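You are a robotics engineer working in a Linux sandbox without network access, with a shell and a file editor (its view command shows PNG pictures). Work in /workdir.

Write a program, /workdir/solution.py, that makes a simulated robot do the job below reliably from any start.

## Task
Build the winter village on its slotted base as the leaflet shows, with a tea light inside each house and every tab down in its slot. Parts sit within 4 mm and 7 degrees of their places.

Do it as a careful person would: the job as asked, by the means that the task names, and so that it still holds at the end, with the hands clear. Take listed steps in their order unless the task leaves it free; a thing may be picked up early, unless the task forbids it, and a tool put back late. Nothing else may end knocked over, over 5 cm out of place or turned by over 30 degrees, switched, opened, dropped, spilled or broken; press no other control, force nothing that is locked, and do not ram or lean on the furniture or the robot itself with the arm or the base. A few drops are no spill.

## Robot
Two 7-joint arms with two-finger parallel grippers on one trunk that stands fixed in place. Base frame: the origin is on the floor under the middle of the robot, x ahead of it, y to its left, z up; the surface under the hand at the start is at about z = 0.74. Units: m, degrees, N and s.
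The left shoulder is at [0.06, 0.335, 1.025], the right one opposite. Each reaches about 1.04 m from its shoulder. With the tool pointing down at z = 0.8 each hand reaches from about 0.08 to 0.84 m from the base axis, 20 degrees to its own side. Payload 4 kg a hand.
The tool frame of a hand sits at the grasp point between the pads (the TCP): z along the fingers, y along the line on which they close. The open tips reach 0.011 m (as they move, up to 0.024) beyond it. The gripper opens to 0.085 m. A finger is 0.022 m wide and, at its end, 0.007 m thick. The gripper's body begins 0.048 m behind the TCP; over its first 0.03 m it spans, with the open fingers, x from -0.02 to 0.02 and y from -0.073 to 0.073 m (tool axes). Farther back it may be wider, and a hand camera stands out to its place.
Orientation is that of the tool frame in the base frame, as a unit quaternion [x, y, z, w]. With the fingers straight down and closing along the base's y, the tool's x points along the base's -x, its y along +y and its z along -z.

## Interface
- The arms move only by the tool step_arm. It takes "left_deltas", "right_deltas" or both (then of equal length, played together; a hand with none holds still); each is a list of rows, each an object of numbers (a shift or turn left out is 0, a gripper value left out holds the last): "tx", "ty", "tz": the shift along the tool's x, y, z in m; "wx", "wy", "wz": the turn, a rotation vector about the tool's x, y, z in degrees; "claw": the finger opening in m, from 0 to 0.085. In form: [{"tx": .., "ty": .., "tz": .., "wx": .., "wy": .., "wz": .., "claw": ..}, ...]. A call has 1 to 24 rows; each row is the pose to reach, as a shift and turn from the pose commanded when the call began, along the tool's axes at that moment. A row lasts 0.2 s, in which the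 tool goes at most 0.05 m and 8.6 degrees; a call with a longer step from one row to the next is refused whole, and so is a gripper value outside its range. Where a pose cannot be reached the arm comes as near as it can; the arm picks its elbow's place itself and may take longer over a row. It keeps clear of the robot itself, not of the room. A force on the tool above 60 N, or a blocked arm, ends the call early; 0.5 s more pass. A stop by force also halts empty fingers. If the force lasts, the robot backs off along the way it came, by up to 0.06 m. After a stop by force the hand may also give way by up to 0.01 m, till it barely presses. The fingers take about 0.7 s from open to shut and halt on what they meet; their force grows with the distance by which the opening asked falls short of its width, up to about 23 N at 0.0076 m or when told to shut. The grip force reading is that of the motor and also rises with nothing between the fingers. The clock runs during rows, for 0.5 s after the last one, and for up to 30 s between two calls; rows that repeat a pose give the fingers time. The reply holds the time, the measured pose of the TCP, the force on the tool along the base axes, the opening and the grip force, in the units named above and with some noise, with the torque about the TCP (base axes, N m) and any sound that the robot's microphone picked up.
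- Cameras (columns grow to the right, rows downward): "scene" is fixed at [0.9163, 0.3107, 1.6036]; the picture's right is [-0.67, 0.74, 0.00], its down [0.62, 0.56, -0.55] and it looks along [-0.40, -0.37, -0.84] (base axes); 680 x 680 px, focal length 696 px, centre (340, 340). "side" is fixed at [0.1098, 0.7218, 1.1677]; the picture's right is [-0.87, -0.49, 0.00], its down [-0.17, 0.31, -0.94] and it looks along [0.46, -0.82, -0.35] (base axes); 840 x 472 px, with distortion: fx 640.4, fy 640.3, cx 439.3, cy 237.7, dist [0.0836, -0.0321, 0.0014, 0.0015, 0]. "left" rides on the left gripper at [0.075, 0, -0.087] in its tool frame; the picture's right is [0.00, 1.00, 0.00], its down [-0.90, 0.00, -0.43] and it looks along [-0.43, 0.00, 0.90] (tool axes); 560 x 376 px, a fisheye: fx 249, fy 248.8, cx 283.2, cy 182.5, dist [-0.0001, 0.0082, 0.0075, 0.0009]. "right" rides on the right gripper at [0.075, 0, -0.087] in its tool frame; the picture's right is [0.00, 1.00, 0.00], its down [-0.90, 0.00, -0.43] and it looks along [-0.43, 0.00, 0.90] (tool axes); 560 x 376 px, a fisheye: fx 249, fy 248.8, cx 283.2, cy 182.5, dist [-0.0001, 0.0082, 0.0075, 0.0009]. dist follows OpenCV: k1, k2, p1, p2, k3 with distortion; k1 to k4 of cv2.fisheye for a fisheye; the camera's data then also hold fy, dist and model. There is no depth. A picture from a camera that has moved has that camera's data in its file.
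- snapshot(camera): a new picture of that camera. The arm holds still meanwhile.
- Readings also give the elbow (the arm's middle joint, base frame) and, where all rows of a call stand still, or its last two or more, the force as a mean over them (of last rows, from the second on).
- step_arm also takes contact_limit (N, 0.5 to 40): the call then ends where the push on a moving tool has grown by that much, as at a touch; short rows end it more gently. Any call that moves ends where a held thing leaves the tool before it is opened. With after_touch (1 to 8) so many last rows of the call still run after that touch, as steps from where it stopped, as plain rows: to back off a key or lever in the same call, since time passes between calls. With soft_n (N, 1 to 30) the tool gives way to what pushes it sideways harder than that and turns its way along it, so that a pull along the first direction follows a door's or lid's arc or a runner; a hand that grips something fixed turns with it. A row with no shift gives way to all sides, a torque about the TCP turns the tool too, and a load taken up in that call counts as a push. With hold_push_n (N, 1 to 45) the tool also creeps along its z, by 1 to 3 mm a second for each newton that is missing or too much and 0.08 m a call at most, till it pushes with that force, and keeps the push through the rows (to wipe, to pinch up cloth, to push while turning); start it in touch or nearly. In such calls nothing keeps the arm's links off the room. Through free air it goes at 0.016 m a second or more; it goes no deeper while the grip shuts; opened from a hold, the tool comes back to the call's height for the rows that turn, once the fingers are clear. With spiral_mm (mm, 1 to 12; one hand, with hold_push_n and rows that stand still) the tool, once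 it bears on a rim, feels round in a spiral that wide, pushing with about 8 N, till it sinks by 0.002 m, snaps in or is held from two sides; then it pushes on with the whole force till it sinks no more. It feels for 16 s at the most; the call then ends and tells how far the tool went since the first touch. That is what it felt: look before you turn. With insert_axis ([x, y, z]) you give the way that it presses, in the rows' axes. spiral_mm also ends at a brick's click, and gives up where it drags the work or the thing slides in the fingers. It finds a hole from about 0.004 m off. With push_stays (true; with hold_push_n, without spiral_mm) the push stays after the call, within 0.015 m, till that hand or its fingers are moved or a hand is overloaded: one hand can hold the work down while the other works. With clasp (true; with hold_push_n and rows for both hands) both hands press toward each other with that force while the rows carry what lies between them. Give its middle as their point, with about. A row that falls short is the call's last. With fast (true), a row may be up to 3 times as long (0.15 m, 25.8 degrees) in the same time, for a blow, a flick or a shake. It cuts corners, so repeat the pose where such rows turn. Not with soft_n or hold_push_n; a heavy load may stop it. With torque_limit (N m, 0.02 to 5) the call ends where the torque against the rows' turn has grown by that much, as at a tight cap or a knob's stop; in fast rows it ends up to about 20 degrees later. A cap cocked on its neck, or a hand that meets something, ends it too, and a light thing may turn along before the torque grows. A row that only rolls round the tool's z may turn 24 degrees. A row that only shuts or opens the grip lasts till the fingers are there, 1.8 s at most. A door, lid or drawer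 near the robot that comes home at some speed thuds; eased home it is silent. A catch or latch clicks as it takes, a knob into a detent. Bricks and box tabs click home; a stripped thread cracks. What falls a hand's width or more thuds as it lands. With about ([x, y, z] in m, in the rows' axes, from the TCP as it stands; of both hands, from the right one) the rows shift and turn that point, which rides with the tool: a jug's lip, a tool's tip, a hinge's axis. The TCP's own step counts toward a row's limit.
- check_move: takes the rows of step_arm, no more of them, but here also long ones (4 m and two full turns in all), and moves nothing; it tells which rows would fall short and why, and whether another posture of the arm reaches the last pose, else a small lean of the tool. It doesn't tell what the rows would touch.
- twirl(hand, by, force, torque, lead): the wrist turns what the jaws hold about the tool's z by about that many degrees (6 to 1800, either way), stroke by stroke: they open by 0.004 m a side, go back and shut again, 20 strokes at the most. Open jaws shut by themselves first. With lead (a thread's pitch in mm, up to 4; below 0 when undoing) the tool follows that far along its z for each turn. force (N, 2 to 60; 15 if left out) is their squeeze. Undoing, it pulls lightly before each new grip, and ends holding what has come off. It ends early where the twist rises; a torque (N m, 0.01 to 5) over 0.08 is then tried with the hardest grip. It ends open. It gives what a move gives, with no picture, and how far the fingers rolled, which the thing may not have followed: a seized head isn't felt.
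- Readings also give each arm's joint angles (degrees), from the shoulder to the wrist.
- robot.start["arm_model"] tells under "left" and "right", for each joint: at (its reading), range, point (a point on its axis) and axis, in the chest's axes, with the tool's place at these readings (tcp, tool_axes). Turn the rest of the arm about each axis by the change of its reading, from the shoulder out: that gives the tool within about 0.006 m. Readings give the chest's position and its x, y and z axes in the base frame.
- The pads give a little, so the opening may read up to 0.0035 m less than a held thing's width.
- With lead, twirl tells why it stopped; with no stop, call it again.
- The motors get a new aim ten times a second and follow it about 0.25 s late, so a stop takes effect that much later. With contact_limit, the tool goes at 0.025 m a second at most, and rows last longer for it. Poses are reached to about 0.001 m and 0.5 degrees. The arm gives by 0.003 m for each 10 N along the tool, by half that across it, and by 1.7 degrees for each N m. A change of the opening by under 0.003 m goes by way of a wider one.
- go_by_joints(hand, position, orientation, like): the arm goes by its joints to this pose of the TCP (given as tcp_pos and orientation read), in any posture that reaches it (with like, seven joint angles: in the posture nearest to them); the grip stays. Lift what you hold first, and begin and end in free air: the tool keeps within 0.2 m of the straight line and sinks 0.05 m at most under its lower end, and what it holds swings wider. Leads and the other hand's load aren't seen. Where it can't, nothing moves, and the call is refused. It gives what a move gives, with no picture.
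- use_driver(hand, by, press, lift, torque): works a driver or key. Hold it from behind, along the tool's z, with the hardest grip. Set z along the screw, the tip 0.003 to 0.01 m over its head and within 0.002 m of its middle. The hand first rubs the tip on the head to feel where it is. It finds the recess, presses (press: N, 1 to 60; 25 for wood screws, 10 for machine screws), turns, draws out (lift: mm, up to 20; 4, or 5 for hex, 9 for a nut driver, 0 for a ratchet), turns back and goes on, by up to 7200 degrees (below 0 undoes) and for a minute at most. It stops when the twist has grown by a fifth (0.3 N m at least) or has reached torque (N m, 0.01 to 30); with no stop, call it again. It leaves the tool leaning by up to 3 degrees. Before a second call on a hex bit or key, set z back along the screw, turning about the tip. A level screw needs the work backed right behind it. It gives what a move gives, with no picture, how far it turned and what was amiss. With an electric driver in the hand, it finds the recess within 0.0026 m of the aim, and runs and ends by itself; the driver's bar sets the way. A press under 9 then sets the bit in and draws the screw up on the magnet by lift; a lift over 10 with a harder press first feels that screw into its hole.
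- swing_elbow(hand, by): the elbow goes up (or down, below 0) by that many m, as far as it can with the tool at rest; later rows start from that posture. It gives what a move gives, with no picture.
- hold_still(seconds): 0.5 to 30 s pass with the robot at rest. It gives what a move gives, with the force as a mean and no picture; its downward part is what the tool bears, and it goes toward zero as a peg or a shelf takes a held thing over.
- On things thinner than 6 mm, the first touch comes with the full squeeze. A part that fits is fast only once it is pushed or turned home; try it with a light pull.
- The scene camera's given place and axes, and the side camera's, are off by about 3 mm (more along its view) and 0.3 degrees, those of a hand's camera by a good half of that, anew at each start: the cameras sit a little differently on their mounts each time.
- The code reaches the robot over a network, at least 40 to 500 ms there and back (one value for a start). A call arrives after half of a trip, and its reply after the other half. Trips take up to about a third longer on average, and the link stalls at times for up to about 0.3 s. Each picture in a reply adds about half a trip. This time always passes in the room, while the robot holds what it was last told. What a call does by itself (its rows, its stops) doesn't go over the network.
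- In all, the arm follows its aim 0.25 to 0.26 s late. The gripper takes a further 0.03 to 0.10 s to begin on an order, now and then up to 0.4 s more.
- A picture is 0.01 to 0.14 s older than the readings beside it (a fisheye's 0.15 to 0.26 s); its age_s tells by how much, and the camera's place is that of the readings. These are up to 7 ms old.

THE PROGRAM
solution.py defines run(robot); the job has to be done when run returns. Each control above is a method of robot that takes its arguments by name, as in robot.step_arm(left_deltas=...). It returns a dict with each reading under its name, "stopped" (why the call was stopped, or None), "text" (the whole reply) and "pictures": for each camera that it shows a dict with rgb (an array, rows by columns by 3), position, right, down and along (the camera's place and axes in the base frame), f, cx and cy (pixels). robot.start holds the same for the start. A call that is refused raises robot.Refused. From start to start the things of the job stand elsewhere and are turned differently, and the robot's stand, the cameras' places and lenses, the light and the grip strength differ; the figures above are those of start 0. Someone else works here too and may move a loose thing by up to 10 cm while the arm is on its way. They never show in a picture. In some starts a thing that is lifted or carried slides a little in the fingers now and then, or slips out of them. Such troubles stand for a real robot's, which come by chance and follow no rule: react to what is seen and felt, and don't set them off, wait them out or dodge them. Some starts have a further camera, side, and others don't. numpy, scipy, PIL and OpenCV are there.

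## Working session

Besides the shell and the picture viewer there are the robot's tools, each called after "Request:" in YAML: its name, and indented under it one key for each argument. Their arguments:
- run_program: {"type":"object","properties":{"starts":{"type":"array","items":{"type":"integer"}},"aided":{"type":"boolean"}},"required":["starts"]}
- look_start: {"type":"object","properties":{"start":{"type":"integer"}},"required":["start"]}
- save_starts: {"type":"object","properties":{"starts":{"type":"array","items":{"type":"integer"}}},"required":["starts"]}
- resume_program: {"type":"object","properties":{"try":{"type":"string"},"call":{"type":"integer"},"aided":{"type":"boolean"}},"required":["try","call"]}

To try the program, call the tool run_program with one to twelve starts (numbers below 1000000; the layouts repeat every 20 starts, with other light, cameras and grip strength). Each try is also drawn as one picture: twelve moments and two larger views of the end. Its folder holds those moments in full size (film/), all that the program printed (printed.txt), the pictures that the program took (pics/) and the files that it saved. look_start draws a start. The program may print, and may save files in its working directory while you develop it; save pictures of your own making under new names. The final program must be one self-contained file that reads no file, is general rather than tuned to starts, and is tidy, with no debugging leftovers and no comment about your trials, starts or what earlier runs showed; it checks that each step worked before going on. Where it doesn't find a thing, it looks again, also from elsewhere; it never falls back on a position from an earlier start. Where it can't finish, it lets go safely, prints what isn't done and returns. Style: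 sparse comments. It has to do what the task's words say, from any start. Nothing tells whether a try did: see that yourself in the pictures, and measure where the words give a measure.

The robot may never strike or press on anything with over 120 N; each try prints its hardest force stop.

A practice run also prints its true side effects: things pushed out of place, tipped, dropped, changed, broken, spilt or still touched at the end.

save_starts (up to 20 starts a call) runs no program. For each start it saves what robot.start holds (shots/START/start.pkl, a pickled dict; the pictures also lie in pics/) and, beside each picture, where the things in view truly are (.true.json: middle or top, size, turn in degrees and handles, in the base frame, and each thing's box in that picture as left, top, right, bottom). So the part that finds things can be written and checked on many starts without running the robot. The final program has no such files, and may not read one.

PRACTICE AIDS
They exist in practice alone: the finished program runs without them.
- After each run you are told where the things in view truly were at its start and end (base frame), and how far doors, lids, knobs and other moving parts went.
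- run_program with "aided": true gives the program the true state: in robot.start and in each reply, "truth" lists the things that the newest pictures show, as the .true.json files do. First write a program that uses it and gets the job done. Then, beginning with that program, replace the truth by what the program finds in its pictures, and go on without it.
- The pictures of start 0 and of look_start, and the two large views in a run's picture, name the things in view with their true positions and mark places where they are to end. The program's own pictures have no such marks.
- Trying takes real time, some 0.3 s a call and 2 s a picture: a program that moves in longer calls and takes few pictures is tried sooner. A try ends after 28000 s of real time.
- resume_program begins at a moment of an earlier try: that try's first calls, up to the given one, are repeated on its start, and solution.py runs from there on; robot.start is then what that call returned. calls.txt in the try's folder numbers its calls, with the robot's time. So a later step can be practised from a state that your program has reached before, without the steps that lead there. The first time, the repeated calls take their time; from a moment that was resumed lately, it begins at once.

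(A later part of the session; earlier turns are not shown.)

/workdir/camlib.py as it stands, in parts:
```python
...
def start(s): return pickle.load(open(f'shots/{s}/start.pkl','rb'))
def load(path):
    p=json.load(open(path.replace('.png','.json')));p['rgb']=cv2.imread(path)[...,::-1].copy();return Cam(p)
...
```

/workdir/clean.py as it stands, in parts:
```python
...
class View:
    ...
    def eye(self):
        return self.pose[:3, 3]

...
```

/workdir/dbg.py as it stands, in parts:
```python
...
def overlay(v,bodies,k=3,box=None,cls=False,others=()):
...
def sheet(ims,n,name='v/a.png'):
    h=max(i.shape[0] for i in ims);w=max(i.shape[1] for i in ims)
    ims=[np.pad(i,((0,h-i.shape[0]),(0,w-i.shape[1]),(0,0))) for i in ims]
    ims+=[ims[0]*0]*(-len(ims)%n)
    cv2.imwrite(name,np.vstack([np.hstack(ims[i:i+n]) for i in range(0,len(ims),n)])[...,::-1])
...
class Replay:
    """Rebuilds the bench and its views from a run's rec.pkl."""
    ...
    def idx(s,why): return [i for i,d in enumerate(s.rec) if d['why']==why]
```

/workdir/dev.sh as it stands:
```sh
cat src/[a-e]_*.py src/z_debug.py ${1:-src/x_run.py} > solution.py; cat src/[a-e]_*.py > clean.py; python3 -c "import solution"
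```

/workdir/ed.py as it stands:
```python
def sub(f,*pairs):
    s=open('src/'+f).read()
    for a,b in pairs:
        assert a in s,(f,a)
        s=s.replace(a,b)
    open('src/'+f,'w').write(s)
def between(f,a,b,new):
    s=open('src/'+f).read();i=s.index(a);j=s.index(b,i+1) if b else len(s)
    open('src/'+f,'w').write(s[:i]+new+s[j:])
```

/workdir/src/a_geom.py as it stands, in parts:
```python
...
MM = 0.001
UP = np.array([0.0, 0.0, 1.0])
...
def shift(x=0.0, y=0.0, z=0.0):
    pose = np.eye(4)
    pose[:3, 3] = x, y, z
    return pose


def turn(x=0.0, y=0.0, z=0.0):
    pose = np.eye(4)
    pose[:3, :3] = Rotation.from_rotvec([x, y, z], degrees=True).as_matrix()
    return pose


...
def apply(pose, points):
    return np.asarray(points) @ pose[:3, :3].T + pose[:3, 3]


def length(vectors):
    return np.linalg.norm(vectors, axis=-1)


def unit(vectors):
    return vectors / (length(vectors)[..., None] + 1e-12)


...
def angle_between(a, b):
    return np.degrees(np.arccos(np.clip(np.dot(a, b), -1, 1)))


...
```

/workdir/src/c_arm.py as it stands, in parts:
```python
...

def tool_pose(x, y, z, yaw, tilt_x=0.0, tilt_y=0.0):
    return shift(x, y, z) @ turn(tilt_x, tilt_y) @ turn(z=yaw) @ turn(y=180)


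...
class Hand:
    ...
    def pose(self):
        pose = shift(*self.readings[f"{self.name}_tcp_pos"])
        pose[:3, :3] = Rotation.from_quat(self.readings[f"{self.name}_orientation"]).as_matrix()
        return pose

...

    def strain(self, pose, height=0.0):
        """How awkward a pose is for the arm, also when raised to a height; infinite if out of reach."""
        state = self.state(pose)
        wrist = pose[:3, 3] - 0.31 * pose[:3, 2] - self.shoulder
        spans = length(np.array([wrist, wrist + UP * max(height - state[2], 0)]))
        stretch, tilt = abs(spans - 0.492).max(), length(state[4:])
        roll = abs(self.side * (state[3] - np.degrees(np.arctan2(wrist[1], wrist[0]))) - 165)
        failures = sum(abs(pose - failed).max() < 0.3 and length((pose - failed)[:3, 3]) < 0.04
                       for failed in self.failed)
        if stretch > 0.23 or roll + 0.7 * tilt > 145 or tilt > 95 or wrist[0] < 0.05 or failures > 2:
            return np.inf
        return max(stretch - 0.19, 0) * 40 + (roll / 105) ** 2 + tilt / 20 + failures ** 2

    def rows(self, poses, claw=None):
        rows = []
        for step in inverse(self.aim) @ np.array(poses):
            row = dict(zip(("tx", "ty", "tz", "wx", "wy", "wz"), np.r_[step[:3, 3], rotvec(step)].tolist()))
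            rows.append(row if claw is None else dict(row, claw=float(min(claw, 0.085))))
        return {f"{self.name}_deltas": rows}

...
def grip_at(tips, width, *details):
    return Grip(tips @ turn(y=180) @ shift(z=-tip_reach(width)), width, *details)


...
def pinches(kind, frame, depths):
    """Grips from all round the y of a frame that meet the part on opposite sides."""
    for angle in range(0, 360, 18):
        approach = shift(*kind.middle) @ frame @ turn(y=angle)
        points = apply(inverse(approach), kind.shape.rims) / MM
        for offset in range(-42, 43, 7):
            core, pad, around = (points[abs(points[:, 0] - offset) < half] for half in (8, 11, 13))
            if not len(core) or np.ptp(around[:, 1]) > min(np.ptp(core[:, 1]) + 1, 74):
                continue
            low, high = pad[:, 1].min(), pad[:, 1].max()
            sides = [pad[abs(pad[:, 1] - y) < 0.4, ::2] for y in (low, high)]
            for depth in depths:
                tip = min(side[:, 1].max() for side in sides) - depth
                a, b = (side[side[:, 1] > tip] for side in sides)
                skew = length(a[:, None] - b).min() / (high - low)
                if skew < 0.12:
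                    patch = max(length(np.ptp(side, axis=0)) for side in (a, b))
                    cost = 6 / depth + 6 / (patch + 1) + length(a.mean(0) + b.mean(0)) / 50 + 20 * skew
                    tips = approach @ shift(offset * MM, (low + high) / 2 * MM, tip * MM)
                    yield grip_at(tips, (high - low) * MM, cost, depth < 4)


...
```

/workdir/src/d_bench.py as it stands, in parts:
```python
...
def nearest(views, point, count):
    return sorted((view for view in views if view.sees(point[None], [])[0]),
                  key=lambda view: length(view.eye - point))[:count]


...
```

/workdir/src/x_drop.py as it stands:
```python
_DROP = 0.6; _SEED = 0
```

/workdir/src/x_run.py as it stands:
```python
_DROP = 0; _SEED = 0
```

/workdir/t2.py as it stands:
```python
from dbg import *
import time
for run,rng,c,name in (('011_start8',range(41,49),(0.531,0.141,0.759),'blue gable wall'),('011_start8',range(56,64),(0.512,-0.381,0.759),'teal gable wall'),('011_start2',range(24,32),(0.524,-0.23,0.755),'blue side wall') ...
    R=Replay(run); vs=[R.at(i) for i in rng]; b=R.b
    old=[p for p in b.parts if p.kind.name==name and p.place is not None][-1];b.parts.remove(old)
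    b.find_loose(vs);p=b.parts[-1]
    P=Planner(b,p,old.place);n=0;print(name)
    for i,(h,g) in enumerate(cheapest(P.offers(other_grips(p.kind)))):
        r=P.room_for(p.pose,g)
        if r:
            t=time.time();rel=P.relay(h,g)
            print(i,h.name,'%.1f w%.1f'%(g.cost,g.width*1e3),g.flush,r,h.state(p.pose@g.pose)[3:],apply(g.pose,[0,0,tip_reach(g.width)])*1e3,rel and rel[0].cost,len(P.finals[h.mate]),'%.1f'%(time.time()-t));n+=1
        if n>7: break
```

```bash
cd /workdir && cat > t3.py <<'E'
from dbg import *
S=pickle.load(open('shots/0/start.pkl','rb'))
def fk(h,q):
    m=S['arm_model'][h];T=np.eye(4);pts=[]
    for at,p,a,x in zip(m['at'],m['point'],m['axis'],q):
        pts.append(apply(T,p));T=T@shift(*p)@turn(*np.array(a)*(x-at))@shift(*-np.array(p))
    P=shift(*m['tcp']);P[:3,:3]=np.array(m['tool_axes']).T
    return np.array(pts),T@P
print(S['arm_model']['left']['range'])
Q=[(c[1],c[5]) for r in ('011_start8','011_start2','011_start32','011_start37') for c in pickle.load(open(f'runs/{r}/calls.pkl','rb'))]
X=[('left',[-26.2, 32.8, -59.2, 111.9, -24.4, 32.1, 85.3]),('right',[-26.8, 18.3, -41.4, 108.3, -40.5, 54.5, 11.1]),('left',[-4.5, 22.1, -24.8, 112.6, -51.5, 44.6, -65.2]),('left',[-40.4, 61.0, -71.2, 120.8, -41.3, 19.9, 121.3]),('right',[-42.3, 41.3, -48.1, 119.9, -57.8, 50.1, 48.2]),('right',[-45.1, 91.8, -77.3, 121.5, -29.1, 15.8, 128.5]),('left',[-42.0, 63.4, -42.0, 120.2, -63.4, 57.4, 71.5])]
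def model(w,P,side,sw):
    d=length(w);u=w/d;al=(d*d+0.421**2-0.314**2)/(2*d);r=np.sqrt(max(0.421**2-al*al,0))
    out=unit(np.cross(UP,u))*side;up=np.cross(u,out)*side
    f=unit(w-al*u-r*(np.cos(np.radians(sw))*up+np.sin(np.radians(sw))*out))@P[:3,:3]
    return np.degrees(np.arctan2(f[1],f[0]))*-side,np.degrees(np.arccos(f[2])),up,out
rows=[]
for h,q in Q+X:
    p,P=fk(h,q);side=1 if h=='left' else -1;w=P[:3,3]-.31*P[:3,2]-p[1];e=p[3]-p[1]
    q7,q6,up,out=model(w,P,side,25)
    rows.append([np.degrees(np.arctan2(e@out,e@up)),q7-q[6],q6-q[5],angle_between(P[:3,2],-UP),length(e),length(w-e),q[6],q[5]])
rows=np.array(rows);print(np.percentile(rows[:-7],[0,1,10,50,90,99,100],axis=0));print(rows[-7:])
E
python3 t3.py
```

```text
[[-175.0, 175.0], [-126.0, 126.0], [-175.0, 175.0], [2.0, 145.0], [-175.0, 175.0], [-117.0, 117.0], [-175.0, 175.0]]
[[ -32.64  -94.56  -18.54    0.      0.42    0.31 -118.6    12.9 ]
 [ -18.02  -66.52   -9.47    0.      0.42    0.31  -73.3    18.36]
 [  -4.27  -32.3    -1.27    0.15    0.42    0.31  -46.76   38.02]
 [  14.25  -10.87    3.07    0.81    0.42    0.31   38.     57.2 ]
 [  32.87    5.68    6.62   29.95    0.42    0.31  102.54   73.18]
 [  56.09   36.38   17.18   58.07    0.42    0.31  138.     81.27]
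 [  78.29   79.02   22.64   58.36    0.42    0.31  168.3    88.7 ]]
[[ 31.1    7.05   2.27  44.86   0.42   0.31  85.3   32.1 ]
 [ 14.47 -11.25  -6.26  45.14   0.42   0.31  11.1   54.5 ]
 [ 10.48 -16.91 -10.09  44.94   0.42   0.31 -65.2   44.6 ]
 [ 57.37  28.02  26.63  69.83   0.42   0.31 121.3   19.9 ]
 [ 30.78   2.7    3.89  69.95   0.42   0.31  48.2   50.1 ]
 [ 83.15  44.75  49.87  89.91   0.42   0.31 128.5   15.8 ]
 [ 38.27   4.99  10.81  89.99   0.42   0.31  71.5   57.4 ]]
```

```bash
cd /workdir && cat > e1.py <<'E'
from ed import *
between('c_arm.py','    def strain','    def rows','''    def strain(self, pose, height=0.0):
        """How awkward a pose is for the arm, also when raised to a height; infinite if out of reach."""
        wrist = pose[:3, 3] - 0.31 * pose[:3, 2] - self.shoulder
        spans = length(np.array([wrist, wrist + UP * max(height - pose[2, 3], 0)]))
        stretch, tilt = abs(spans - 0.492).max(), angle_between(pose[:3, 2], -UP)
        failures = sum(abs(pose - failed).max() < 0.3 and length((pose - failed)[:3, 3]) < 0.04
                       for failed in self.failed)
        if stretch > 0.23 or tilt > 95 or wrist[0] < 0.05 or failures > 2:
            return np.inf
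        # The wrist's bend and roll follow from the forearm's direction, with the elbow up and a little out.
        along, share = wrist / spans[0], (spans[0] ** 2 + FOREARM ** 2 - UPPER_ARM ** 2) / (2 * spans[0] * FOREARM)
        elbow = unit(unit(UP - along * along[2]) + 0.27 * self.side * np.array([-along[1], along[0], 0]))
        x, y, z = (along * share - elbow * np.sqrt(1 - share ** 2)) @ pose[:3, :3]
        roll = abs(np.degrees(np.arctan2(y, x)))
        if roll > 140 or z < -0.2:
            return np.inf
        return max(stretch - 0.19, 0) * 40 + (roll / 105) ** 2 + tilt / 20 + failures ** 2

''')
sub('c_arm.py',('''def tool_pose(''','''UPPER_ARM, FOREARM = 0.421, 0.314


def tool_pose('''),('''                    yield grip_at(tips, (high - low) * MM, cost, depth < 4)''','''                    yield from (grip_at(tips @ turn(z=yaw), (high - low) * MM, cost, depth < 4) for yaw in (0, 180))'''))
E
python3 e1.py; sh dev.sh; python3 t2.py
```

```text
blue gable wall
18 left 1.6 w64.8 False 0.017 [160.27  -0.12   0.47] [-8.17 -4.5  36.65] None 54 0.8
73 left 2.4 w71.0 True 0.017 [120.27  -0.12   0.47] [-0.  -1.5 35.5] None 54 0.1
83 left 2.5 w71.0 True 0.017 [120.27  -0.12   0.47] [-7.  -1.5 35.5] None 54 0.1
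88 left 2.5 w71.0 True 0.017 [120.27  -0.12   0.47] [ 7.  -1.5 35.5] None 54 0.1
106 left 2.6 w65.1 True 0.017 [160.27  -0.12   0.47] [-2.73 -1.5  32.25] 1.0 54 0.0
107 left 1.7 w64.6 False 0.017 [160.23   5.96  17.41] [-14.54  -1.56  41.86] None 54 0.1
110 left 2.7 w64.8 True 0.017 [160.27  -0.12   0.47] [-8.17 -1.5  36.65] None 54 0.1
135 left 2.8 w64.6 True 0.017 [160.27  -0.12   0.47] [-13.6   -1.5   41.08] None 54 0.1
teal gable wall
12 right 1.8 w56.0 False 0.017 [-179.82   -0.46    0.01] [-0.  -4.5 32.5] 0.0 60 0.7
16 right 2.1 w56.0 False 0.017 [-179.82   -0.46    0.01] [-0.  -4.5 25.5] 0.0 60 0.0
23 right 2.3 w56.0 True 0.017 [-179.82   -0.46    0.01] [-0.  -1.5 46.5] 0.0 60 0.0
31 right 2.5 w56.0 True 0.017 [-179.82   -0.46    0.01] [-0.  -1.5 39.5] 0.0 60 0.0
32 right 2.5 w56.0 True 0.017 [-179.82   -0.46    0.01] [-0.  -1.5 53.5] 0.0 60 0.0
33 right 1.7 w56.0 False 0.017 [-179.89   -0.5    18.01] [-0.   -1.02 39.47] 0.0 60 0.0
43 right 1.0 w56.0 False 0.017 [-179.97   -0.51   36.01] [-0.   -1.39 47.51] 0.0 60 0.0
46 right 2.8 w56.0 True 0.017 [-179.82   -0.46    0.01] [-0.  -1.5 60.5] 0.0 60 0.0
blue side wall
10 right 1.4 w43.0 False 0.017 [-178.77    0.41   -7.09] [-0.   -1.07 24.35] 0.7142857142857143 50 0.7
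12 right 1.5 w43.0 False 0.017 [-178.77    0.41   -7.09] [-0.   -1.08 31.71] 0.7142857142857143 50 0.0
88 right 1.6 w43.0 False 0.017 [  1.19   0.78 -25.09] [ 0.    2.61 30.75] 0.7142857142857143 50 0.0
90 right 2.5 w43.0 True 0.017 [-178.73    0.01   10.9 ] [-0.  -1.5 17. ] 0.7142857142857143 50 0.0
101 right 2.7 w43.0 True 0.017 [-178.77    0.41   -7.09] [ 0.    1.77 30.79] 0.7142857142857143 50 0.0
124 right 2.9 w43.0 True 0.017 [-178.77    0.41   -7.09] [ 0.    1.76 38.15] 0.7142857142857143 50 0.0
131 right 2.9 w43.0 True 0.017 [-178.77    0.41   -7.09] [ 0.    1.78 23.42] 0.7142857142857143 50 0.0
143 right 2.9 w43.0 True 0.017 [-178.73    0.01   10.9 ] [-0.  -1.5 10. ] 0.7142857142857143 50 0.0
```

```bash
cd /workdir && sh dev.sh src/x_drop.py
```

```text
(no output)
```

Request:
run_program:
  starts: [0,3,9,17]
  aided: true

```text
start 0: the program ran to its end; ended at 780 s after 372 calls; force stops 0; side effects: none; picture: runs/013_start0/film.png
truly, at the start (base frame, m): blue gable wall middle [0.661, 0.21, 0.783], turned -90.0 degrees; blue side wall middle [0.601, -0.33, 0.772], turned -90.0 degrees; blue gable wall middle [0.542, -0.23, 0.783], turned -90.0 degrees; blue side wall middle [0.661, 0.31, 0.772], turned -90.0 degrees; blue chimney roof middle [0.452, -0.107, 0.771], turned 146.0 degrees; battery tea light middle [0.357, 0.192, 0.76], turned 62.0 degrees; teal gable wall middle [0.602, -0.23, 0.794], turned -90.0 degrees; teal side wall middle [0.541, 0.21, 0.781], turned -90.0 degrees; teal gable wall middle [0.662, -0.33, 0.794], turned -90.0 degrees; teal side wall middle [0.541, 0.31, 0.781], turned -90.0 degrees; teal chimney roof middle [0.457, 0.076, 0.774], turned 33.0 degrees; battery tea light middle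 [0.434, -0.023, 0.764], turned 153.0 degrees; tall fir foot middle [0.662, -0.23, 0.788], turned -90.0 degrees; tall fir crown middle [0.6, 0.21, 0.792], turned -90.0 degrees; short fir foot middle [0.601, 0.31, 0.778], turned -90.0 degrees; short fir crown middle [0.54, -0.33, 0.78], turned -90.0 degrees
truly, at the end (base frame, m): blue gable wall middle [0.661, 0.21, 0.783], turned -90.0 degrees; blue side wall middle [0.601, -0.33, 0.772], turned -90.0 degrees; blue gable wall middle [0.542, -0.23, 0.783], turned -90.0 degrees; blue side wall middle [0.661, 0.31, 0.772], turned -90.0 degrees; blue chimney roof middle [0.452, -0.107, 0.771], turned 146.0 degrees; battery tea light middle [0.607, 0.042, 0.778], turned 155.0 degrees; teal gable wall middle [0.602, -0.23, 0.794], turned -90.0 degrees; teal side wall middle [0.541, 0.21, 0.781], turned -90.0 degrees; teal gable wall middle [0.662, -0.33, 0.794], turned -90.0 degrees; teal side wall middle [0.541, 0.31, 0.781], turned -90.0 degrees; teal chimney roof middle [0.457, 0.076, 0.774], turned 33.0 degrees; battery tea light middle [0.742, 0.142, 0.758], turned 55.0 degrees; tall fir foot middle [0.662, -0.23, 0.788], turned -90.0 degrees; tall fir crown middle [0.6, 0.21, 0.792], turned -90.0 degrees; short fir foot middle [0.601, 0.31, 0.778], turned -90.0 degrees; short fir crown middle [0.54, -0.33, 0.78], turned -90.0 degrees
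Setback: the tea light slipped out of the fingers.
Setback: the right arm cannot get there: it found no way there; nothing moved.
Setback: the fingers did not close on the tea light.
Setback: the fingers did not close on the tea light.
Setback: the fingers did not close on the tea light.
Setback: the fingers did not close on the tea light.
Setback: the fingers did not close on the tea light.
Setback: the fingers did not close on the tea light.
Setback: the fingers did not close on the tea light.
Setback: the fingers did not close on the tea light.
Setback: the fingers did not close on the tea light.
Stopping: the tea light could not be brought to its place.
Not in place: tea light, blue side wall, blue side wall, teal side wall, teal side wall, blue gable wall, blue gable wall, teal gable wall, teal gable wall, blue roof, teal roof, short fir foot, tall fir foot, short fir crown, tall fir crown, fence, bear.

start 3: the program ran to its end; ended at 2297 s after 1275 calls; force stops 0; side effects: none; picture: runs/013_start3/film.png
truly, at the start (base frame, m): blue gable wall middle [0.511, 0.31, 0.783], turned -90.0 degrees; blue side wall middle [0.451, -0.23, 0.772], turned -90.0 degrees; blue gable wall middle [0.391, -0.13, 0.783], turned -90.0 degrees; blue side wall middle [0.511, 0.41, 0.772], turned -90.0 degrees; blue chimney roof middle [0.239, 0.028, 0.769], turned 22.0 degrees; battery tea light middle [0.285, -0.142, 0.764], turned 11.0 degrees; teal gable wall middle [0.452, -0.13, 0.794], turned -90.0 degrees; teal side wall middle [0.391, 0.31, 0.781], turned -90.0 degrees; teal gable wall middle [0.512, -0.23, 0.794], turned -90.0 degrees; teal side wall middle [0.391, 0.41, 0.781], turned -90.0 degrees; teal chimney roof middle [0.274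, 0.193, 0.774], turned 150.0 degrees; battery tea light middle [0.283, 0.305, 0.764], turned -21.0 degrees; tall fir foot middle [0.512, -0.13, 0.788], turned -90.0 degrees; tall fir crown middle [0.45, 0.31, 0.792], turned -90.0 degrees; short fir foot middle [0.451, 0.41, 0.778], turned -90.0 degrees; short fir crown middle [0.39, -0.23, 0.78], turned -90.0 degrees
truly, at the end (base frame, m): blue gable wall middle [0.479, 0.142, 0.79], turned -90.0 degrees; blue side wall middle [0.455, 0.169, 0.779], turned -180.0 degrees; blue gable wall middle [0.432, 0.142, 0.79], turned 90.0 degrees; blue side wall middle [0.456, 0.116, 0.779], turned 0.0 degrees; blue chimney roof middle [0.456, 0.142, 0.822], turned 90.0 degrees; battery tea light middle [0.456, 0.047, 0.778], turned -26.0 degrees; teal gable wall middle [0.479, 0.046, 0.801], turned 90.0 degrees; teal side wall middle [0.456, 0.02, 0.788], turned 0.0 degrees; teal gable wall middle [0.432, 0.047, 0.801], turned -90.0 degrees; teal side wall middle [0.456, 0.073, 0.788], turned 0.0 degrees; teal chimney roof middle [0.456, 0.047, 0.841], turned -90.0 degrees; battery tea light middle [0.456, 0.143, 0.778], turned -11.0 degrees; tall fir foot middle [0.489, -0.137, 0.756], turned 176.0 degrees; tall fir crown middle [0.448, 0.311, 0.792], turned -90.0 degrees; short fir foot middle [0.445, 0.212, 0.785], turned -90.0 degrees; short fir crown middle [0.39, -0.23, 0.78], turned -90.0 degrees
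Setback: the blue side wall slipped out of the fingers.
Setback: the left arm cannot get there: it found no way there; nothing moved.
Setback: the left arm cannot get there: it found no way there; nothing moved.
Setback: the left arm cannot get there: it found no way there; nothing moved.
Setback: the left arm cannot get there: it found no way there; nothing moved.
Setback: the left arm cannot get there: it found no way there; nothing moved.
Setback: the left arm cannot get there: it found no way there; nothing moved.
Setback: the left arm cannot get there: it found no way there; nothing moved.
Setback: the left arm cannot get there: it found no way there; nothing moved.
Setback: the blue gable wall slipped out of the fingers.
Setback: the teal gable wall slipped out of the fingers.
Setback: the short fir foot slipped out of the fingers.
Setback: the tall fir foot slipped out of the fingers.
Setback: no tall fir foot is to be seen.
Setback: no tall fir foot is to be seen.
Setback: no tall fir foot is to be seen.
Setback: no tall fir foot is to be seen.
Setback: no tall fir foot is to be seen.
Setback: no tall fir foot is to be seen.
Setback: no tall fir foot is to be seen.
Setback: no tall fir foot is to be seen.
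Setback: no tall fir foot is to be seen.
Stopping: the tall fir foot could not be brought to its place.
Not in place: tall fir foot, short fir crown, tall fir crown, fence, bear.

start 9: the program ran to its end; ended at 2347 s after 1344 calls; force stops 0; side effects: none; picture: runs/013_start9/film.png
truly, at the start (base frame, m): blue gable wall middle [0.561, 0.26, 0.783], turned -90.0 degrees; blue side wall middle [0.501, -0.28, 0.772], turned -90.0 degrees; blue gable wall middle [0.442, -0.18, 0.783], turned -90.0 degrees; blue side wall middle [0.561, 0.36, 0.772], turned -90.0 degrees; blue chimney roof middle [0.297, -0.208, 0.771], turned 56.0 degrees; battery tea light middle [0.258, -0.064, 0.76], turned 84.0 degrees; teal gable wall middle [0.502, -0.18, 0.794], turned -90.0 degrees; teal side wall middle [0.441, 0.26, 0.781], turned -90.0 degrees; teal gable wall middle [0.562, -0.28, 0.794], turned -90.0 degrees; teal side wall middle [0.441, 0.36, 0.781], turned -90.0 degrees; teal chimney roof middle [0.281, 0.167, 0.77], turned -31.0 degrees; battery tea light middle [0.303, 0.257, 0.764], turned 60.0 degrees; tall fir foot middle [0.562, -0.18, 0.788], turned -90.0 degrees; tall fir crown middle [0.5, 0.26, 0.792], turned -90.0 degrees; short fir foot middle [0.501, 0.36, 0.778], turned -90.0 degrees; short fir crown middle [0.44, -0.28, 0.78], turned -90.0 degrees
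truly, at the end (base frame, m): blue gable wall middle [0.53, 0.092, 0.79], turned -90.0 degrees; blue side wall middle [0.507, 0.118, 0.779], turned -180.0 degrees; blue gable wall middle [0.484, 0.092, 0.79], turned -90.0 degrees; blue side wall middle [0.508, 0.066, 0.779], turned -180.0 degrees; blue chimney roof middle [0.508, 0.092, 0.822], turned 90.0 degrees; battery tea light middle [0.507, -0.005, 0.778], turned -27.0 degrees; teal gable wall middle [0.531, -0.004, 0.801], turned -89.0 degrees; teal side wall middle [0.508, -0.031, 0.788], turned 0.0 degrees; teal gable wall middle [0.484, -0.004, 0.801], turned 91.0 degrees; teal side wall middle [0.507, 0.023, 0.788], turned 0.0 degrees; teal chimney roof middle [0.507, -0.004, 0.841], turned -90.0 degrees; battery tea light middle [0.508, 0.091, 0.778], turned 15.0 degrees; tall fir foot middle [0.403, -0.075, 0.763], turned 94.0 degrees; tall fir crown middle [0.5, 0.26, 0.792], turned -90.0 degrees; short fir foot middle [0.497, 0.162, 0.785], turned -90.0 degrees; short fir crown middle [0.44, -0.28, 0.78], turned -90.0 degrees
Setback: the tea light slipped out of the fingers.
Setback: the blue side wall slipped out of the fingers.
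Setback: the blue gable wall slipped out of the fingers.
Setback: the fingers did not close on the blue gable wall.
Setback: the teal gable wall slipped out of the fingers.
Setback: the teal roof slipped out of the fingers.
Setback: the short fir foot slipped out of the fingers.
Setback: the tall fir foot slipped out of the fingers.
Setback: no tall fir foot is to be seen.
Setback: no tall fir foot is to be seen.
Setback: no tall fir foot is to be seen.
Setback: no tall fir foot is to be seen.
Setback: no tall fir foot is to be seen.
Setback: no tall fir foot is to be seen.
Setback: no tall fir foot is to be seen.
Setback: no tall fir foot is to be seen.
Setback: no tall fir foot is to be seen.
Stopping: the tall fir foot could not be brought to its place.
Not in place: tall fir foot, short fir crown, tall fir crown, fence, bear.

start 17: the program ran to its end; ended at 2534 s after 1260 calls; force stops 0; side effects: none; picture: runs/013_start17/film.png
truly, at the start (base frame, m): blue gable wall middle [0.661, 0.26, 0.783], turned -90.0 degrees; blue side wall middle [0.601, -0.28, 0.772], turned -90.0 degrees; blue gable wall middle [0.541, -0.18, 0.783], turned -90.0 degrees; blue side wall middle [0.661, 0.36, 0.772], turned -90.0 degrees; blue chimney roof middle [0.411, -0.21, 0.771], turned 121.0 degrees; battery tea light middle [0.716, -0.112, 0.761], turned -111.0 degrees; teal gable wall middle [0.602, -0.18, 0.794], turned -90.0 degrees; teal side wall middle [0.541, 0.26, 0.781], turned -90.0 degrees; teal gable wall middle [0.662, -0.28, 0.794], turned -90.0 degrees; teal side wall middle [0.541, 0.36, 0.781], turned -90.0 degrees; teal chimney roof middle [0.435, 0.18, 0.774], turned -90.0 degrees; battery tea light middle [0.362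, 0.206, 0.761], turned -144.0 degrees; tall fir foot middle [0.662, -0.18, 0.788], turned -90.0 degrees; tall fir crown middle [0.6, 0.26, 0.792], turned -90.0 degrees; short fir foot middle [0.601, 0.36, 0.778], turned -90.0 degrees; short fir crown middle [0.54, -0.28, 0.78], turned -90.0 degrees
truly, at the end (base frame, m): blue gable wall middle [0.631, 0.092, 0.79], turned -90.0 degrees; blue side wall middle [0.608, 0.066, 0.779], turned -180.0 degrees; blue gable wall middle [0.584, 0.092, 0.79], turned -90.0 degrees; blue side wall middle [0.608, 0.118, 0.779], turned -180.0 degrees; blue chimney roof middle [0.607, 0.092, 0.822], turned 90.0 degrees; battery tea light middle [0.607, 0.091, 0.778], turned -97.0 degrees; teal gable wall middle [0.631, -0.004, 0.801], turned -90.0 degrees; teal side wall middle [0.608, -0.03, 0.788], turned 0.0 degrees; teal gable wall middle [0.584, -0.004, 0.801], turned -90.0 degrees; teal side wall middle [0.608, 0.022, 0.788], turned 0.0 degrees; teal chimney roof middle [0.608, -0.004, 0.841], turned -90.0 degrees; battery tea light middle [0.608, -0.004, 0.778], turned -118.0 degrees; tall fir foot middle [0.605, -0.08, 0.795], turned -90.0 degrees; tall fir crown middle [0.603, 0.26, 0.792], turned -90.0 degrees; short fir foot middle [0.597, 0.162, 0.785], turned -90.0 degrees; short fir crown middle [0.54, -0.28, 0.78], turned -90.0 degrees
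Setback: the tea light slipped out of the fingers.
Setback: the blue side wall slipped out of the fingers.
Setback: the blue side wall slipped out of the fingers.
Setback: no hand can take the blue side wall.
Setback: no hand can take the blue side wall.
Setback: the blue side wall slipped out of the fingers.
Setback: the teal side wall slipped out of the fingers.
Setback: the teal side wall slipped out of the fingers.
Setback: the blue roof slipped out of the fingers.
Setback: the fingers did not close on the blue roof.
Setback: no hand can take the short fir crown.
Setback: no hand can take the short fir crown.
Setback: the fingers did not close on the short fir crown.
Setback: no hand can take the short fir crown.
Setback: the fingers did not close on the short fir crown.
Setback: no hand can take the short fir crown.
Setback: no hand can take the short fir crown.
Setback: no hand can take the short fir crown.
Setback: the fingers did not close on the short fir crown.
Setback: no hand can take the short fir crown.
Stopping: the short fir crown could not be brought to its place.
Not in place: short fir crown, tall fir crown, fence, bear.
```

```bash
cd /workdir; ./lg 013_start0 . 26 260; echo; ./lg 013_start3 'REFUSED|check_move|TROUBLE|STEP|closed' 34 220
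```

```text
[6]   swing left [-41.9, 11.4, -44.3, 94.7, 7.9, 77.2, 86.4]
[9]   swing right [-42.7, 11.9, -46.0, 94.5, 8.8, 77.5, 85.3]
[31] cal left [584.89  -9.62 766.25] [ 0.6  2.5  2.1  0.3 -0.1  0.3]
[71] cal right [584.86  -9.92 766.27] [-0.   0.6 -0.6  0.1  0.1 -0.8]
[90]   update blue side wall 0.24 [-0.1  0.6  0.  -0.5 -0.   0. ] truth-est [ 5.25 -0.97 -0.3 ] tilt 2/2
[90]   loose 48 [0.87 0.84 0.84 0.83 0.75 0.72] [('tea light', [433, -23, 755], 'truth-est [0.85 0.07 1.61] tilt 0/2'), ('blue roof', [451, -108, 770], 'truth-est [1.01 1.33 0.89] tilt 0/1'), ('teal roof', [456, 76, 775], 'truth-est [ 0.84  0.01 -0.52] tilt 0/
[90] STEP tea light call 48
[134]   update tea light 0.81 [ 0.3 -0.4  1.3 -1.4 -0.5  0.8] truth-est [ 0.74 -0.07  0.29] tilt 0/1
[134]   loose 56 [0.84 0.83 0.64 0.58 0.4  0.35] [('tea light', [433, -23, 757], 'truth-est [ 0.76 -0.08  0.28] tilt 0/1')] missing ['blue side wall']
[149]   closed left call 61 cost 0.0 w 36.0/35.2  [124.  -0.   1.] [ 0.2  0.   0.7 -0.   0.2  0. ]
[159]   inspect [-0.3  0.2  0.4 -0.  -0.   0. ] [0.65 0.58]
[163]   stopped 72 practice drop
[163]   note 72 {'heard': 'thud'}
[167] TROUBLE in seat call 72 : the tea light slipped out of the fingers
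[185]   loose 85 [0.76 0.73 0.61 0.39 0.22] [('tea light', [435, 567, 769], 'truth-est [ -77.96 -372.55   -2.68] tilt 15/156')] missing ['blue side wall']
[198]   update tea light 0.77 [ 1.1 -0.3  0.4  0.2 -0.7  0.3] truth-est [-0.29 -0.11  0.41] tilt 15/15
[198]   loose 91 [0.8  0.79 0.68 0.67] [('tea light', [359, 192, 753], 'truth-est [-0.36 -0.06  0.25] tilt 15/13')] missing ['blue side wall']
[215]   closed left call 97 cost 0.0 w 36.0/35.5  [ 27.  -0. -13.] [ 0.4  0.  -0.4 -0.   0.2 -0. ]
[228]   inspect [-0.4 -0.   0.2  0.   0.  -0. ] [0.64 0.58]
[249]   feel [0.1 0.1 6.7] -> [0.1 0.5 0.7]
[264]   placed tea light 0.74 [ 0.  -0.3 -0.7  0.2 -0.   1.4] truth-est [ 0.18 -0.06  0.37] tilt 0/0
[264] STEP tea light call 127
[276]   update tea light 0.01 [-0.2  0.6 -0.1  0.5 -0.   0. ] truth-est [ 306.56 -422.54   -4.74] tilt 91/156
[276]   loose 133 [0.69 0.63 0.58 0.45 0.31] [('tea light', [190, 399, 829], 'truth-est [ 418.48 -355.15  -57.72] tilt 0/18'), ('blue side wall', [664, 290, 756], 'truth-est [-2.61 19.71 15.9 ] tilt 2/73')] missing []
[284]   check_move 136 {'right hand would fall short': 'row 3, 4 (row 3: the arm would meet the other arm; short by 0.097 m and 3.0 degrees; no clear posture reaches the last pose from here; it does with the tool turned by [5.0, 13.0, 5.0] degrees about the ba
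[286] REFUSED 138 go_by_joints it found no way there; nothing moved

[90] STEP tea light call 50
[144]   closed right call 62 cost 0.0 w 36.0/35.7  [-129.   -0.   -1.] [ 0.2 -0.  -0.3 -0.  -0.1  0. ]
[181] STEP tea light call 86
[203]   closed right call 96 cost 0.0 w 36.0/35.7  [-97.   0.   0.] [-0.5 -0.   0.9  0.   0.2 -0. ]
[245] STEP blue side wall call 122
[264]   closed left call 133 cost 0.7 w 3.0/2.7  [91. -0.  2.] [-1.3  0.  -0.4  0.   0.1  0. ]
[317] STEP blue side wall call 164
[339]   closed right call 175 cost 1.4 w 3.0/2.6  [-90.   0.   3.] [-0.1  0.  -0.7 -0.  -0.  -0. ]
[354] TROUBLE in inspect call 181 : the blue side wall slipped out of the fingers
[428]   closed left call 212 cost 2.7 w 48.0/47.5 flush [ 13.  -0. -30.] [ 0.4  0.  -0.2  0.  -0.2  0. ]
[472]   closed right call 232 cost 0.8 w 43.0/43.2  [ -0.  91. -14.] [ 0.3  0.  -1.9  0.   0.   0. ]
[521]   closed left call 253 cost 1.4 w 3.0/3.2  [-10. -55. -14.] [ 0.2  0.  -0.6  0.  -0.4  0. ]
[533]   check_move 259 {'left hand would fall short': 'row 4 (row 4: joint 6, 7 at its end (1 is at the shoulder); short by 0.012 m and 84.0 degrees; another posture of the arm reaches the last pose)'}
[535] REFUSED 261 go_by_joints it found no way there; nothing moved
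[535] TROUBLE in swing call 261 : the left arm cannot get there: it found no way there; nothing moved
[538]   check_move 264 {'left hand would fall short': 'row 4 (row 4: joint 6, 7 at its end (1 is at the shoulder); short by 0.015 m and 84.0 degrees; another posture of the arm reaches the last pose)'}
[540] REFUSED 266 go_by_joints it found no way there; nothing moved
[540] TROUBLE in swing call 266 : the left arm cannot get there: it found no way there; nothing moved
[544]   check_move 269 {'left hand would fall short': 'row 4 (row 4: joint 6, 7 at its end (1 is at the shoulder); short by 0.018 m and 84.0 degrees; another posture of the arm reaches the last pose)'}
[546] REFUSED 271 go_by_joints it found no way there; nothing moved
[546] TROUBLE in swing call 271 : the left arm cannot get there: it found no way there; nothing moved
[550]   check_move 274 {'left hand would fall short': 'row 4 (row 4: joint 6, 7 at its end (1 is at the shoulder); short by 0.023 m and 84.0 degrees; another posture of the arm reaches the last pose)'}
[552] REFUSED 276 go_by_joints it found no way there; nothing moved
[552] TROUBLE in swing call 276 : the left arm cannot get there: it found no way there; nothing moved
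[556]   check_move 279 {'left hand would fall short': 'row 4 (row 4: joint 6, 7 at its end (1 is at the shoulder); short by 0.027 m and 84.0 degrees; another posture of the arm reaches the last pose)'}
[558] REFUSED 281 go_by_joints it found no way there; nothing moved
[558] TROUBLE in swing call 281 : the left arm cannot get there: it found no way there; nothing moved
[560]   check_move 284 {'left hand would fall short': 'row 4 (row 4: joint 6, 7 at its end (1 is at the shoulder); short by 0.031 m and 84.0 degrees; another posture of the arm reaches the last pose)'}
[562] REFUSED 286 go_by_joints it found no way there; nothing moved
[562] TROUBLE in swing call 286 : the left arm cannot get there: it found no way there; nothing moved
[565]   check_move 289 {'left hand would fall short': 'row 4 (row 4: joint 6, 7 at its end (1 is at the shoulder); short by 0.035 m and 83.0 degrees; another posture of the arm reaches the last pose)'}
[566] REFUSED 291 go_by_joints it found no way there; nothing moved
[566] TROUBLE in swing call 291 : the left arm cannot get there: it found no way there; nothing moved
[569]   check_move 294 {'left hand would fall short': 'row 4 (row 4: joint 6, 7 at its end (1 is at the shoulder); short by 0.04 m and 83.0 degrees; another posture of the arm reaches the last pose)'}
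```

```bash
cd /workdir
./lg 013_start9 'TROUBLE|closed.*(flush|w [4-7])|hand over' 30 130; echo; ./lg 013_start17 'TROUBLE|closed.*(flush|w [4-7])|hand over|practice' 36 130; cat > t2.py <<'E'
from dbg import *
ims=[]
for run,a,c in (('013_start3',-12,(0.489,-0.137,0.756)),('013_start9',-12,(0.403,-0.075,0.763))):
    R=Replay(run); idx=R.idx('survey')[-8:]; vs=[R.at(i) for i in idx]
    v=nearest(vs,np.array(c),1)[0]; ims+=[overlay(v,[],2,(c,70)),overlay(v,[],2,(c,70),cls=True)]
R=Replay('013_start0');I=[i for i,d in enumerate(R.rec) if 72<d['n']<=85];vs=[R.at(i) for i in I]
ims+=[overlay(v,[],2,(c,70)) for c in ((.435,.567,.769),(.742,.142,.758)) for v in vs[:2]]
vs=[R.at(i) for i in R.idx('survey')[:8]];c=(0.661, 0.31, 0.772)
ims+=[overlay(v,[],2,(c,70)) for v in nearest(vs,np.array(c),4)]
sheet(ims,4)
E
python3 t2.py
```

```text
[139] TROUBLE in inspect call 63 : the tea light slipped out of the fingers
[342] TROUBLE in seat call 183 : the blue side wall slipped out of the fingers
[396]   closed left call 212 cost 2.3 w 43.0/42.2 flush [90.  1.  1.] [ 0.4  0.  -1.1  0.   0.1 -0. ]
[407]   hand over
[797] TROUBLE in inspect call 448 : the blue gable wall slipped out of the fingers
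[863] TROUBLE in close_on call 479 : the fingers did not close on the blue gable wall
[935]   closed left call 512 cost 2.3 w 56.0/56.1 flush [178.   0.  -0.] [ 0.2  0.  -1.  -0.   0.2  0. ]
[944]   hand over
[1121] TROUBLE in inspect call 617 : the teal gable wall slipped out of the fingers
[1170]   closed right call 642 cost 1.1 w 56.0/56.1  [-185.    1.    2.] [ 0.6 -0.   0.6  0.  -0.1  0. ]
[1180]   hand over
[1360] TROUBLE in inspect call 752 : the teal roof slipped out of the fingers
[1475] TROUBLE in inspect call 819 : the short fir foot slipped out of the fingers
[1530]   closed left call 846 cost 2.3 w 45.0/44.7  [218.  -2.  -2.] [-0.4  0.   0.4  0.   0.   0. ]
[1540]   hand over
[1632] TROUBLE in inspect call 905 : the tall fir foot slipped out of the fingers
[2338] TROUBLE in install call 1340 : the tall fir foot could not be brought to its place

[201]   stopped 101 practice drop
[206] TROUBLE in inspect call 101 : the tea light slipped out of the fingers
[332]   stopped 177 practice drop
[335] TROUBLE in seat call 177 : the blue side wall slipped out of the fingers
[488]   closed left call 258 cost 4.6 w 44.6/44.0 flush [81.  0. -0.] [-0.4 -0.  -0.6  0.   0.1 -0. ]
[490]   stopped 261 practice drop
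[493] TROUBLE in inspect call 261 : the blue side wall slipped out of the fingers
[624]   closed left call 326 cost 2.3 w 43.0/43.1 flush [87.  0. -0.] [-0.5  0.  -0.4  0.  -0.2  0. ]
[628] TROUBLE in inspect call 329 : the blue side wall slipped out of the fingers
[682]   closed left call 354 cost 2.5 w 48.0/47.4 flush [177.   0.   0.] [ 0.5  0.  -0.6  0.   0.1  0. ]
[691]   hand over
[801]   stopped 421 practice drop
[803] TROUBLE in inspect call 421 : the teal side wall slipped out of the fingers
[857]   closed left call 446 cost 1.1 w 43.0/42.0  [180.  -0.   0.] [ 0.1 -0.  -0.1 -0.   0.1 -0. ]
[866]   hand over
[974]   stopped 513 practice drop
[977] TROUBLE in inspect call 513 : the teal side wall slipped out of the fingers
[1375]   stopped 740 practice drop
[1381] TROUBLE in inspect call 740 : the blue roof slipped out of the fingers
[1430] TROUBLE in close_on call 766 : the fingers did not close on the blue roof
[1530]   closed left call 818 cost 1.4 w 70.1/70.0  [180.  -0.   0.] [ 0.6  0.   0.4  0.  -0.3 -0. ]
[1540]   hand over
[2040] TROUBLE in close_on call 1068 : the fingers did not close on the short fir crown
[2154] TROUBLE in close_on call 1114 : the fingers did not close on the short fir crown
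[2443] TROUBLE in close_on call 1232 : the fingers did not close on the short fir crown
[2525] TROUBLE in install call 1256 : the short fir crown could not be brought to its place
```

View /workdir/v/a.png

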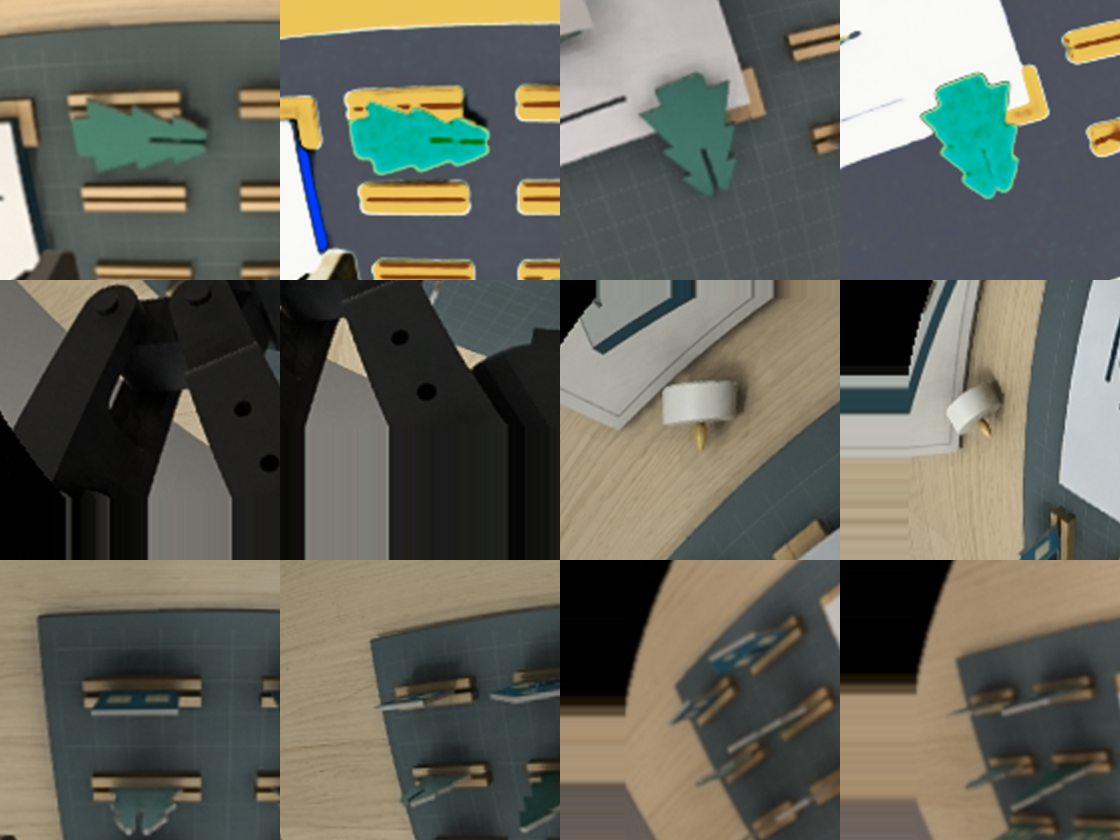

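```bash
cd /workdir && cat > t2.py <<'E'
from dbg import *
ims=[]
def before(run,n,name,k=2):
    R=Replay(run);I=[i for i,d in enumerate(R.rec) if d['n']<=n][-k:]
    R.at(I[-1]+1);P=[p for p in R.b.parts if p.kind.name==name and p.place is None]
    vs=[R.at(i) for i in I];P=P or [p for p in R.b.parts if p.kind.name==name and p.place is None]
    p=min(P,key=lambda p:length(p.centre-vs[-1].eye))
    for v in vs: ims.append(overlay(v,[p],2,(p.centre,70),others=R.b.parts))
    print(run,n,p.centre*1e3,[(c[0],c[3],c[4]) for c in pickle.load(open(f'runs/{run}/calls.pkl','rb')) if n-1<=c[0]<=n],[(t['centre'],t['foot_top_z']) for t in R.rec[I[-1]]['truth'] if 'centre' in t and length(t['centre']-p.centre)<.02])
before('013_start9',479,'blue gable wall');before('013_start17',766,'blue roof');before('013_start17',1068,'short fir crown');before('013_start17',326,'blue side wall');before('013_start17',258,'blue side wall')
R=Replay('013_start0');I=[i for i,d in enumerate(R.rec) if 72<d['n']<=85];c=(.435,.567,.769);ims.append(overlay(R.at(I[2]),[],2,(c,70)))
I=[i for i,d in enumerate(R.rec) if 127<d['n']<=133];ims.append(overlay(R.at(I[0]),[],2,(c,70)))
sheet(ims,4)
print([(c[0],c[5]) for c in pickle.load(open(f'runs/013_start3/calls.pkl','rb')) if 240<=c[0]<=260 and c[1]=='left'][::2])
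E
python3 t2.py; grep -A14 'STEP short fir crown' runs/013_start17/log.txt | cut -c1-200;  grep -A7 'call 177 :' runs/013_start17/log.txt | cut -c1-200
```

```text
013_start9 479 [370.76  29.29 749.53] [(478, [0.3428, 0.0323, 0.7782], 0.02), (479, [0.3426, 0.0324, 0.7782], 0.0)] [([0.371, 0.029, 0.749], [0.748, 0.751])]
013_start17 766 [ 185.98 -265.8   832.48] [(765, [0.2788, -0.5425, 0.8532], 0.0308), (766, [0.2789, -0.5425, 0.8533], 0.0)] []
013_start17 1068 [ 555.3  -296.62  757.64] [(1067, [0.4848, -0.2802, 0.7819], 0.0197), (1068, [0.4847, -0.2802, 0.782], 0.0)] []
013_start17 326 [570.18  38.09 767.06] [(325, [0.5707, 0.0378, 0.7877], 0.0604), (326, [0.5702, 0.0387, 0.7884], 0.0431)] [([0.57, 0.038, 0.767], [0.766, 0.769])]
013_start17 258 [569.51  38.68 766.42] [(257, [0.5705, 0.0521, 0.7877], 0.0621), (258, [0.5706, 0.053, 0.7881], 0.044)] [([0.57, 0.038, 0.767], [0.766, 0.769])]
[(242, [-29.8, 37.9, -1.2, 128.6, -55.1, 64.5, 166.7]), (250, [-65.6, 45.1, -97.4, 125.9, -1.1, 22.3, 172.6]), (252, [-41.9, 46.3, -82.4, 127.0, 19.9, 4.5, 151.2]), (260, [-46.8, 43.8, -91.5, 122.4, 17.8, 13.4, 148.2])]
[1814] STEP short fir crown call 984
[1814]   pickup False 19.0s
[1841]   update short fir crown 0.52 [ 0.8 -0.   0.1 -0.  -0.2  0.2] truth-est [-0.17  0.68 -0.74] tilt 0/0
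[1841]   pickup False 18.0s
[1876]   loose 1003 [0.49 0.48] [] missing ['short fir crown']
[1915]   loose 1028 [0.49 0.45 0.45 0.33] [] missing ['short fir crown']
[1937]   loose 1037 [0.57 0.56] [('short fir crown', [545, -277, 779], 'truth-est [-5.1  -2.53  1.39] tilt 0/0')] missing []
[1937]   pickup False 16.2s
[1963]   update short fir crown 0.47 [ 0.2  0.6  0.1 -0.2 -0.   0.1] truth-est [-4.41 -2.62  1.29] tilt 0/1
[1963]   pickup False 16.6s
[1996]   loose 1056 [0.52 0.51] [('short fir crown', [555, -297, 758], 'truth-est [-15.3   16.62  22.36] tilt 0/3')] missing []
[1996]   pickup False 14.7s
[2021]   update short fir crown 0.18 [-0.3  0.9  0.2  0.6  0.2 -0.9] truth-est [-15.9   16.37  22.19] tilt 0/3
[2021]   loose 1062 [0.56 0.49 0.47 0.43] [('short fir crown', [494, -291, 743], 'truth-est [46.   10.8  36.84] tilt 0/10')] missing []
[2040] TROUBLE in close_on call 1068 : the fingers did not close on the short fir crown
[335] TROUBLE in seat call 177 : the blue side wall slipped out of the fingers
[356]   loose 191 [0.88 0.43 0.39 0.35] [('blue side wall', [570, 38, 767], 'truth-est [ 0.22 -0.3  -0.3 ] tilt 90/91')] missing []
[371]   update blue side wall 0.88 [-0.3 -1.4 -0.4 -1.1  0.  -0.2] truth-est [ 0.49 -0.67  0.59] tilt 90/90
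[371]   loose 197 [0.89 0.89 0.52] [('blue side wall', [570, 39, 766], 'truth-est [ 0.49 -0.68  0.58] tilt 90/90')] missing []
[371]   pickup False 4.1s
[388]   update blue side wall 0.70 [ 0.2 -0.3 -0.4 -0.5 -0.1  0.1] truth-est [-0.5  -0.2  -0.14] tilt 2/3
[401]   closed right call 210 cost 0.7 w 3.0/2.6  [-90.   0.   3.] [-1.1 -0.   0.4  0.  -0.   0. ]
[416]   inspect [-0.2 -0.  -3.5 -0.   0.   0. ] [0.77 0.77]
```

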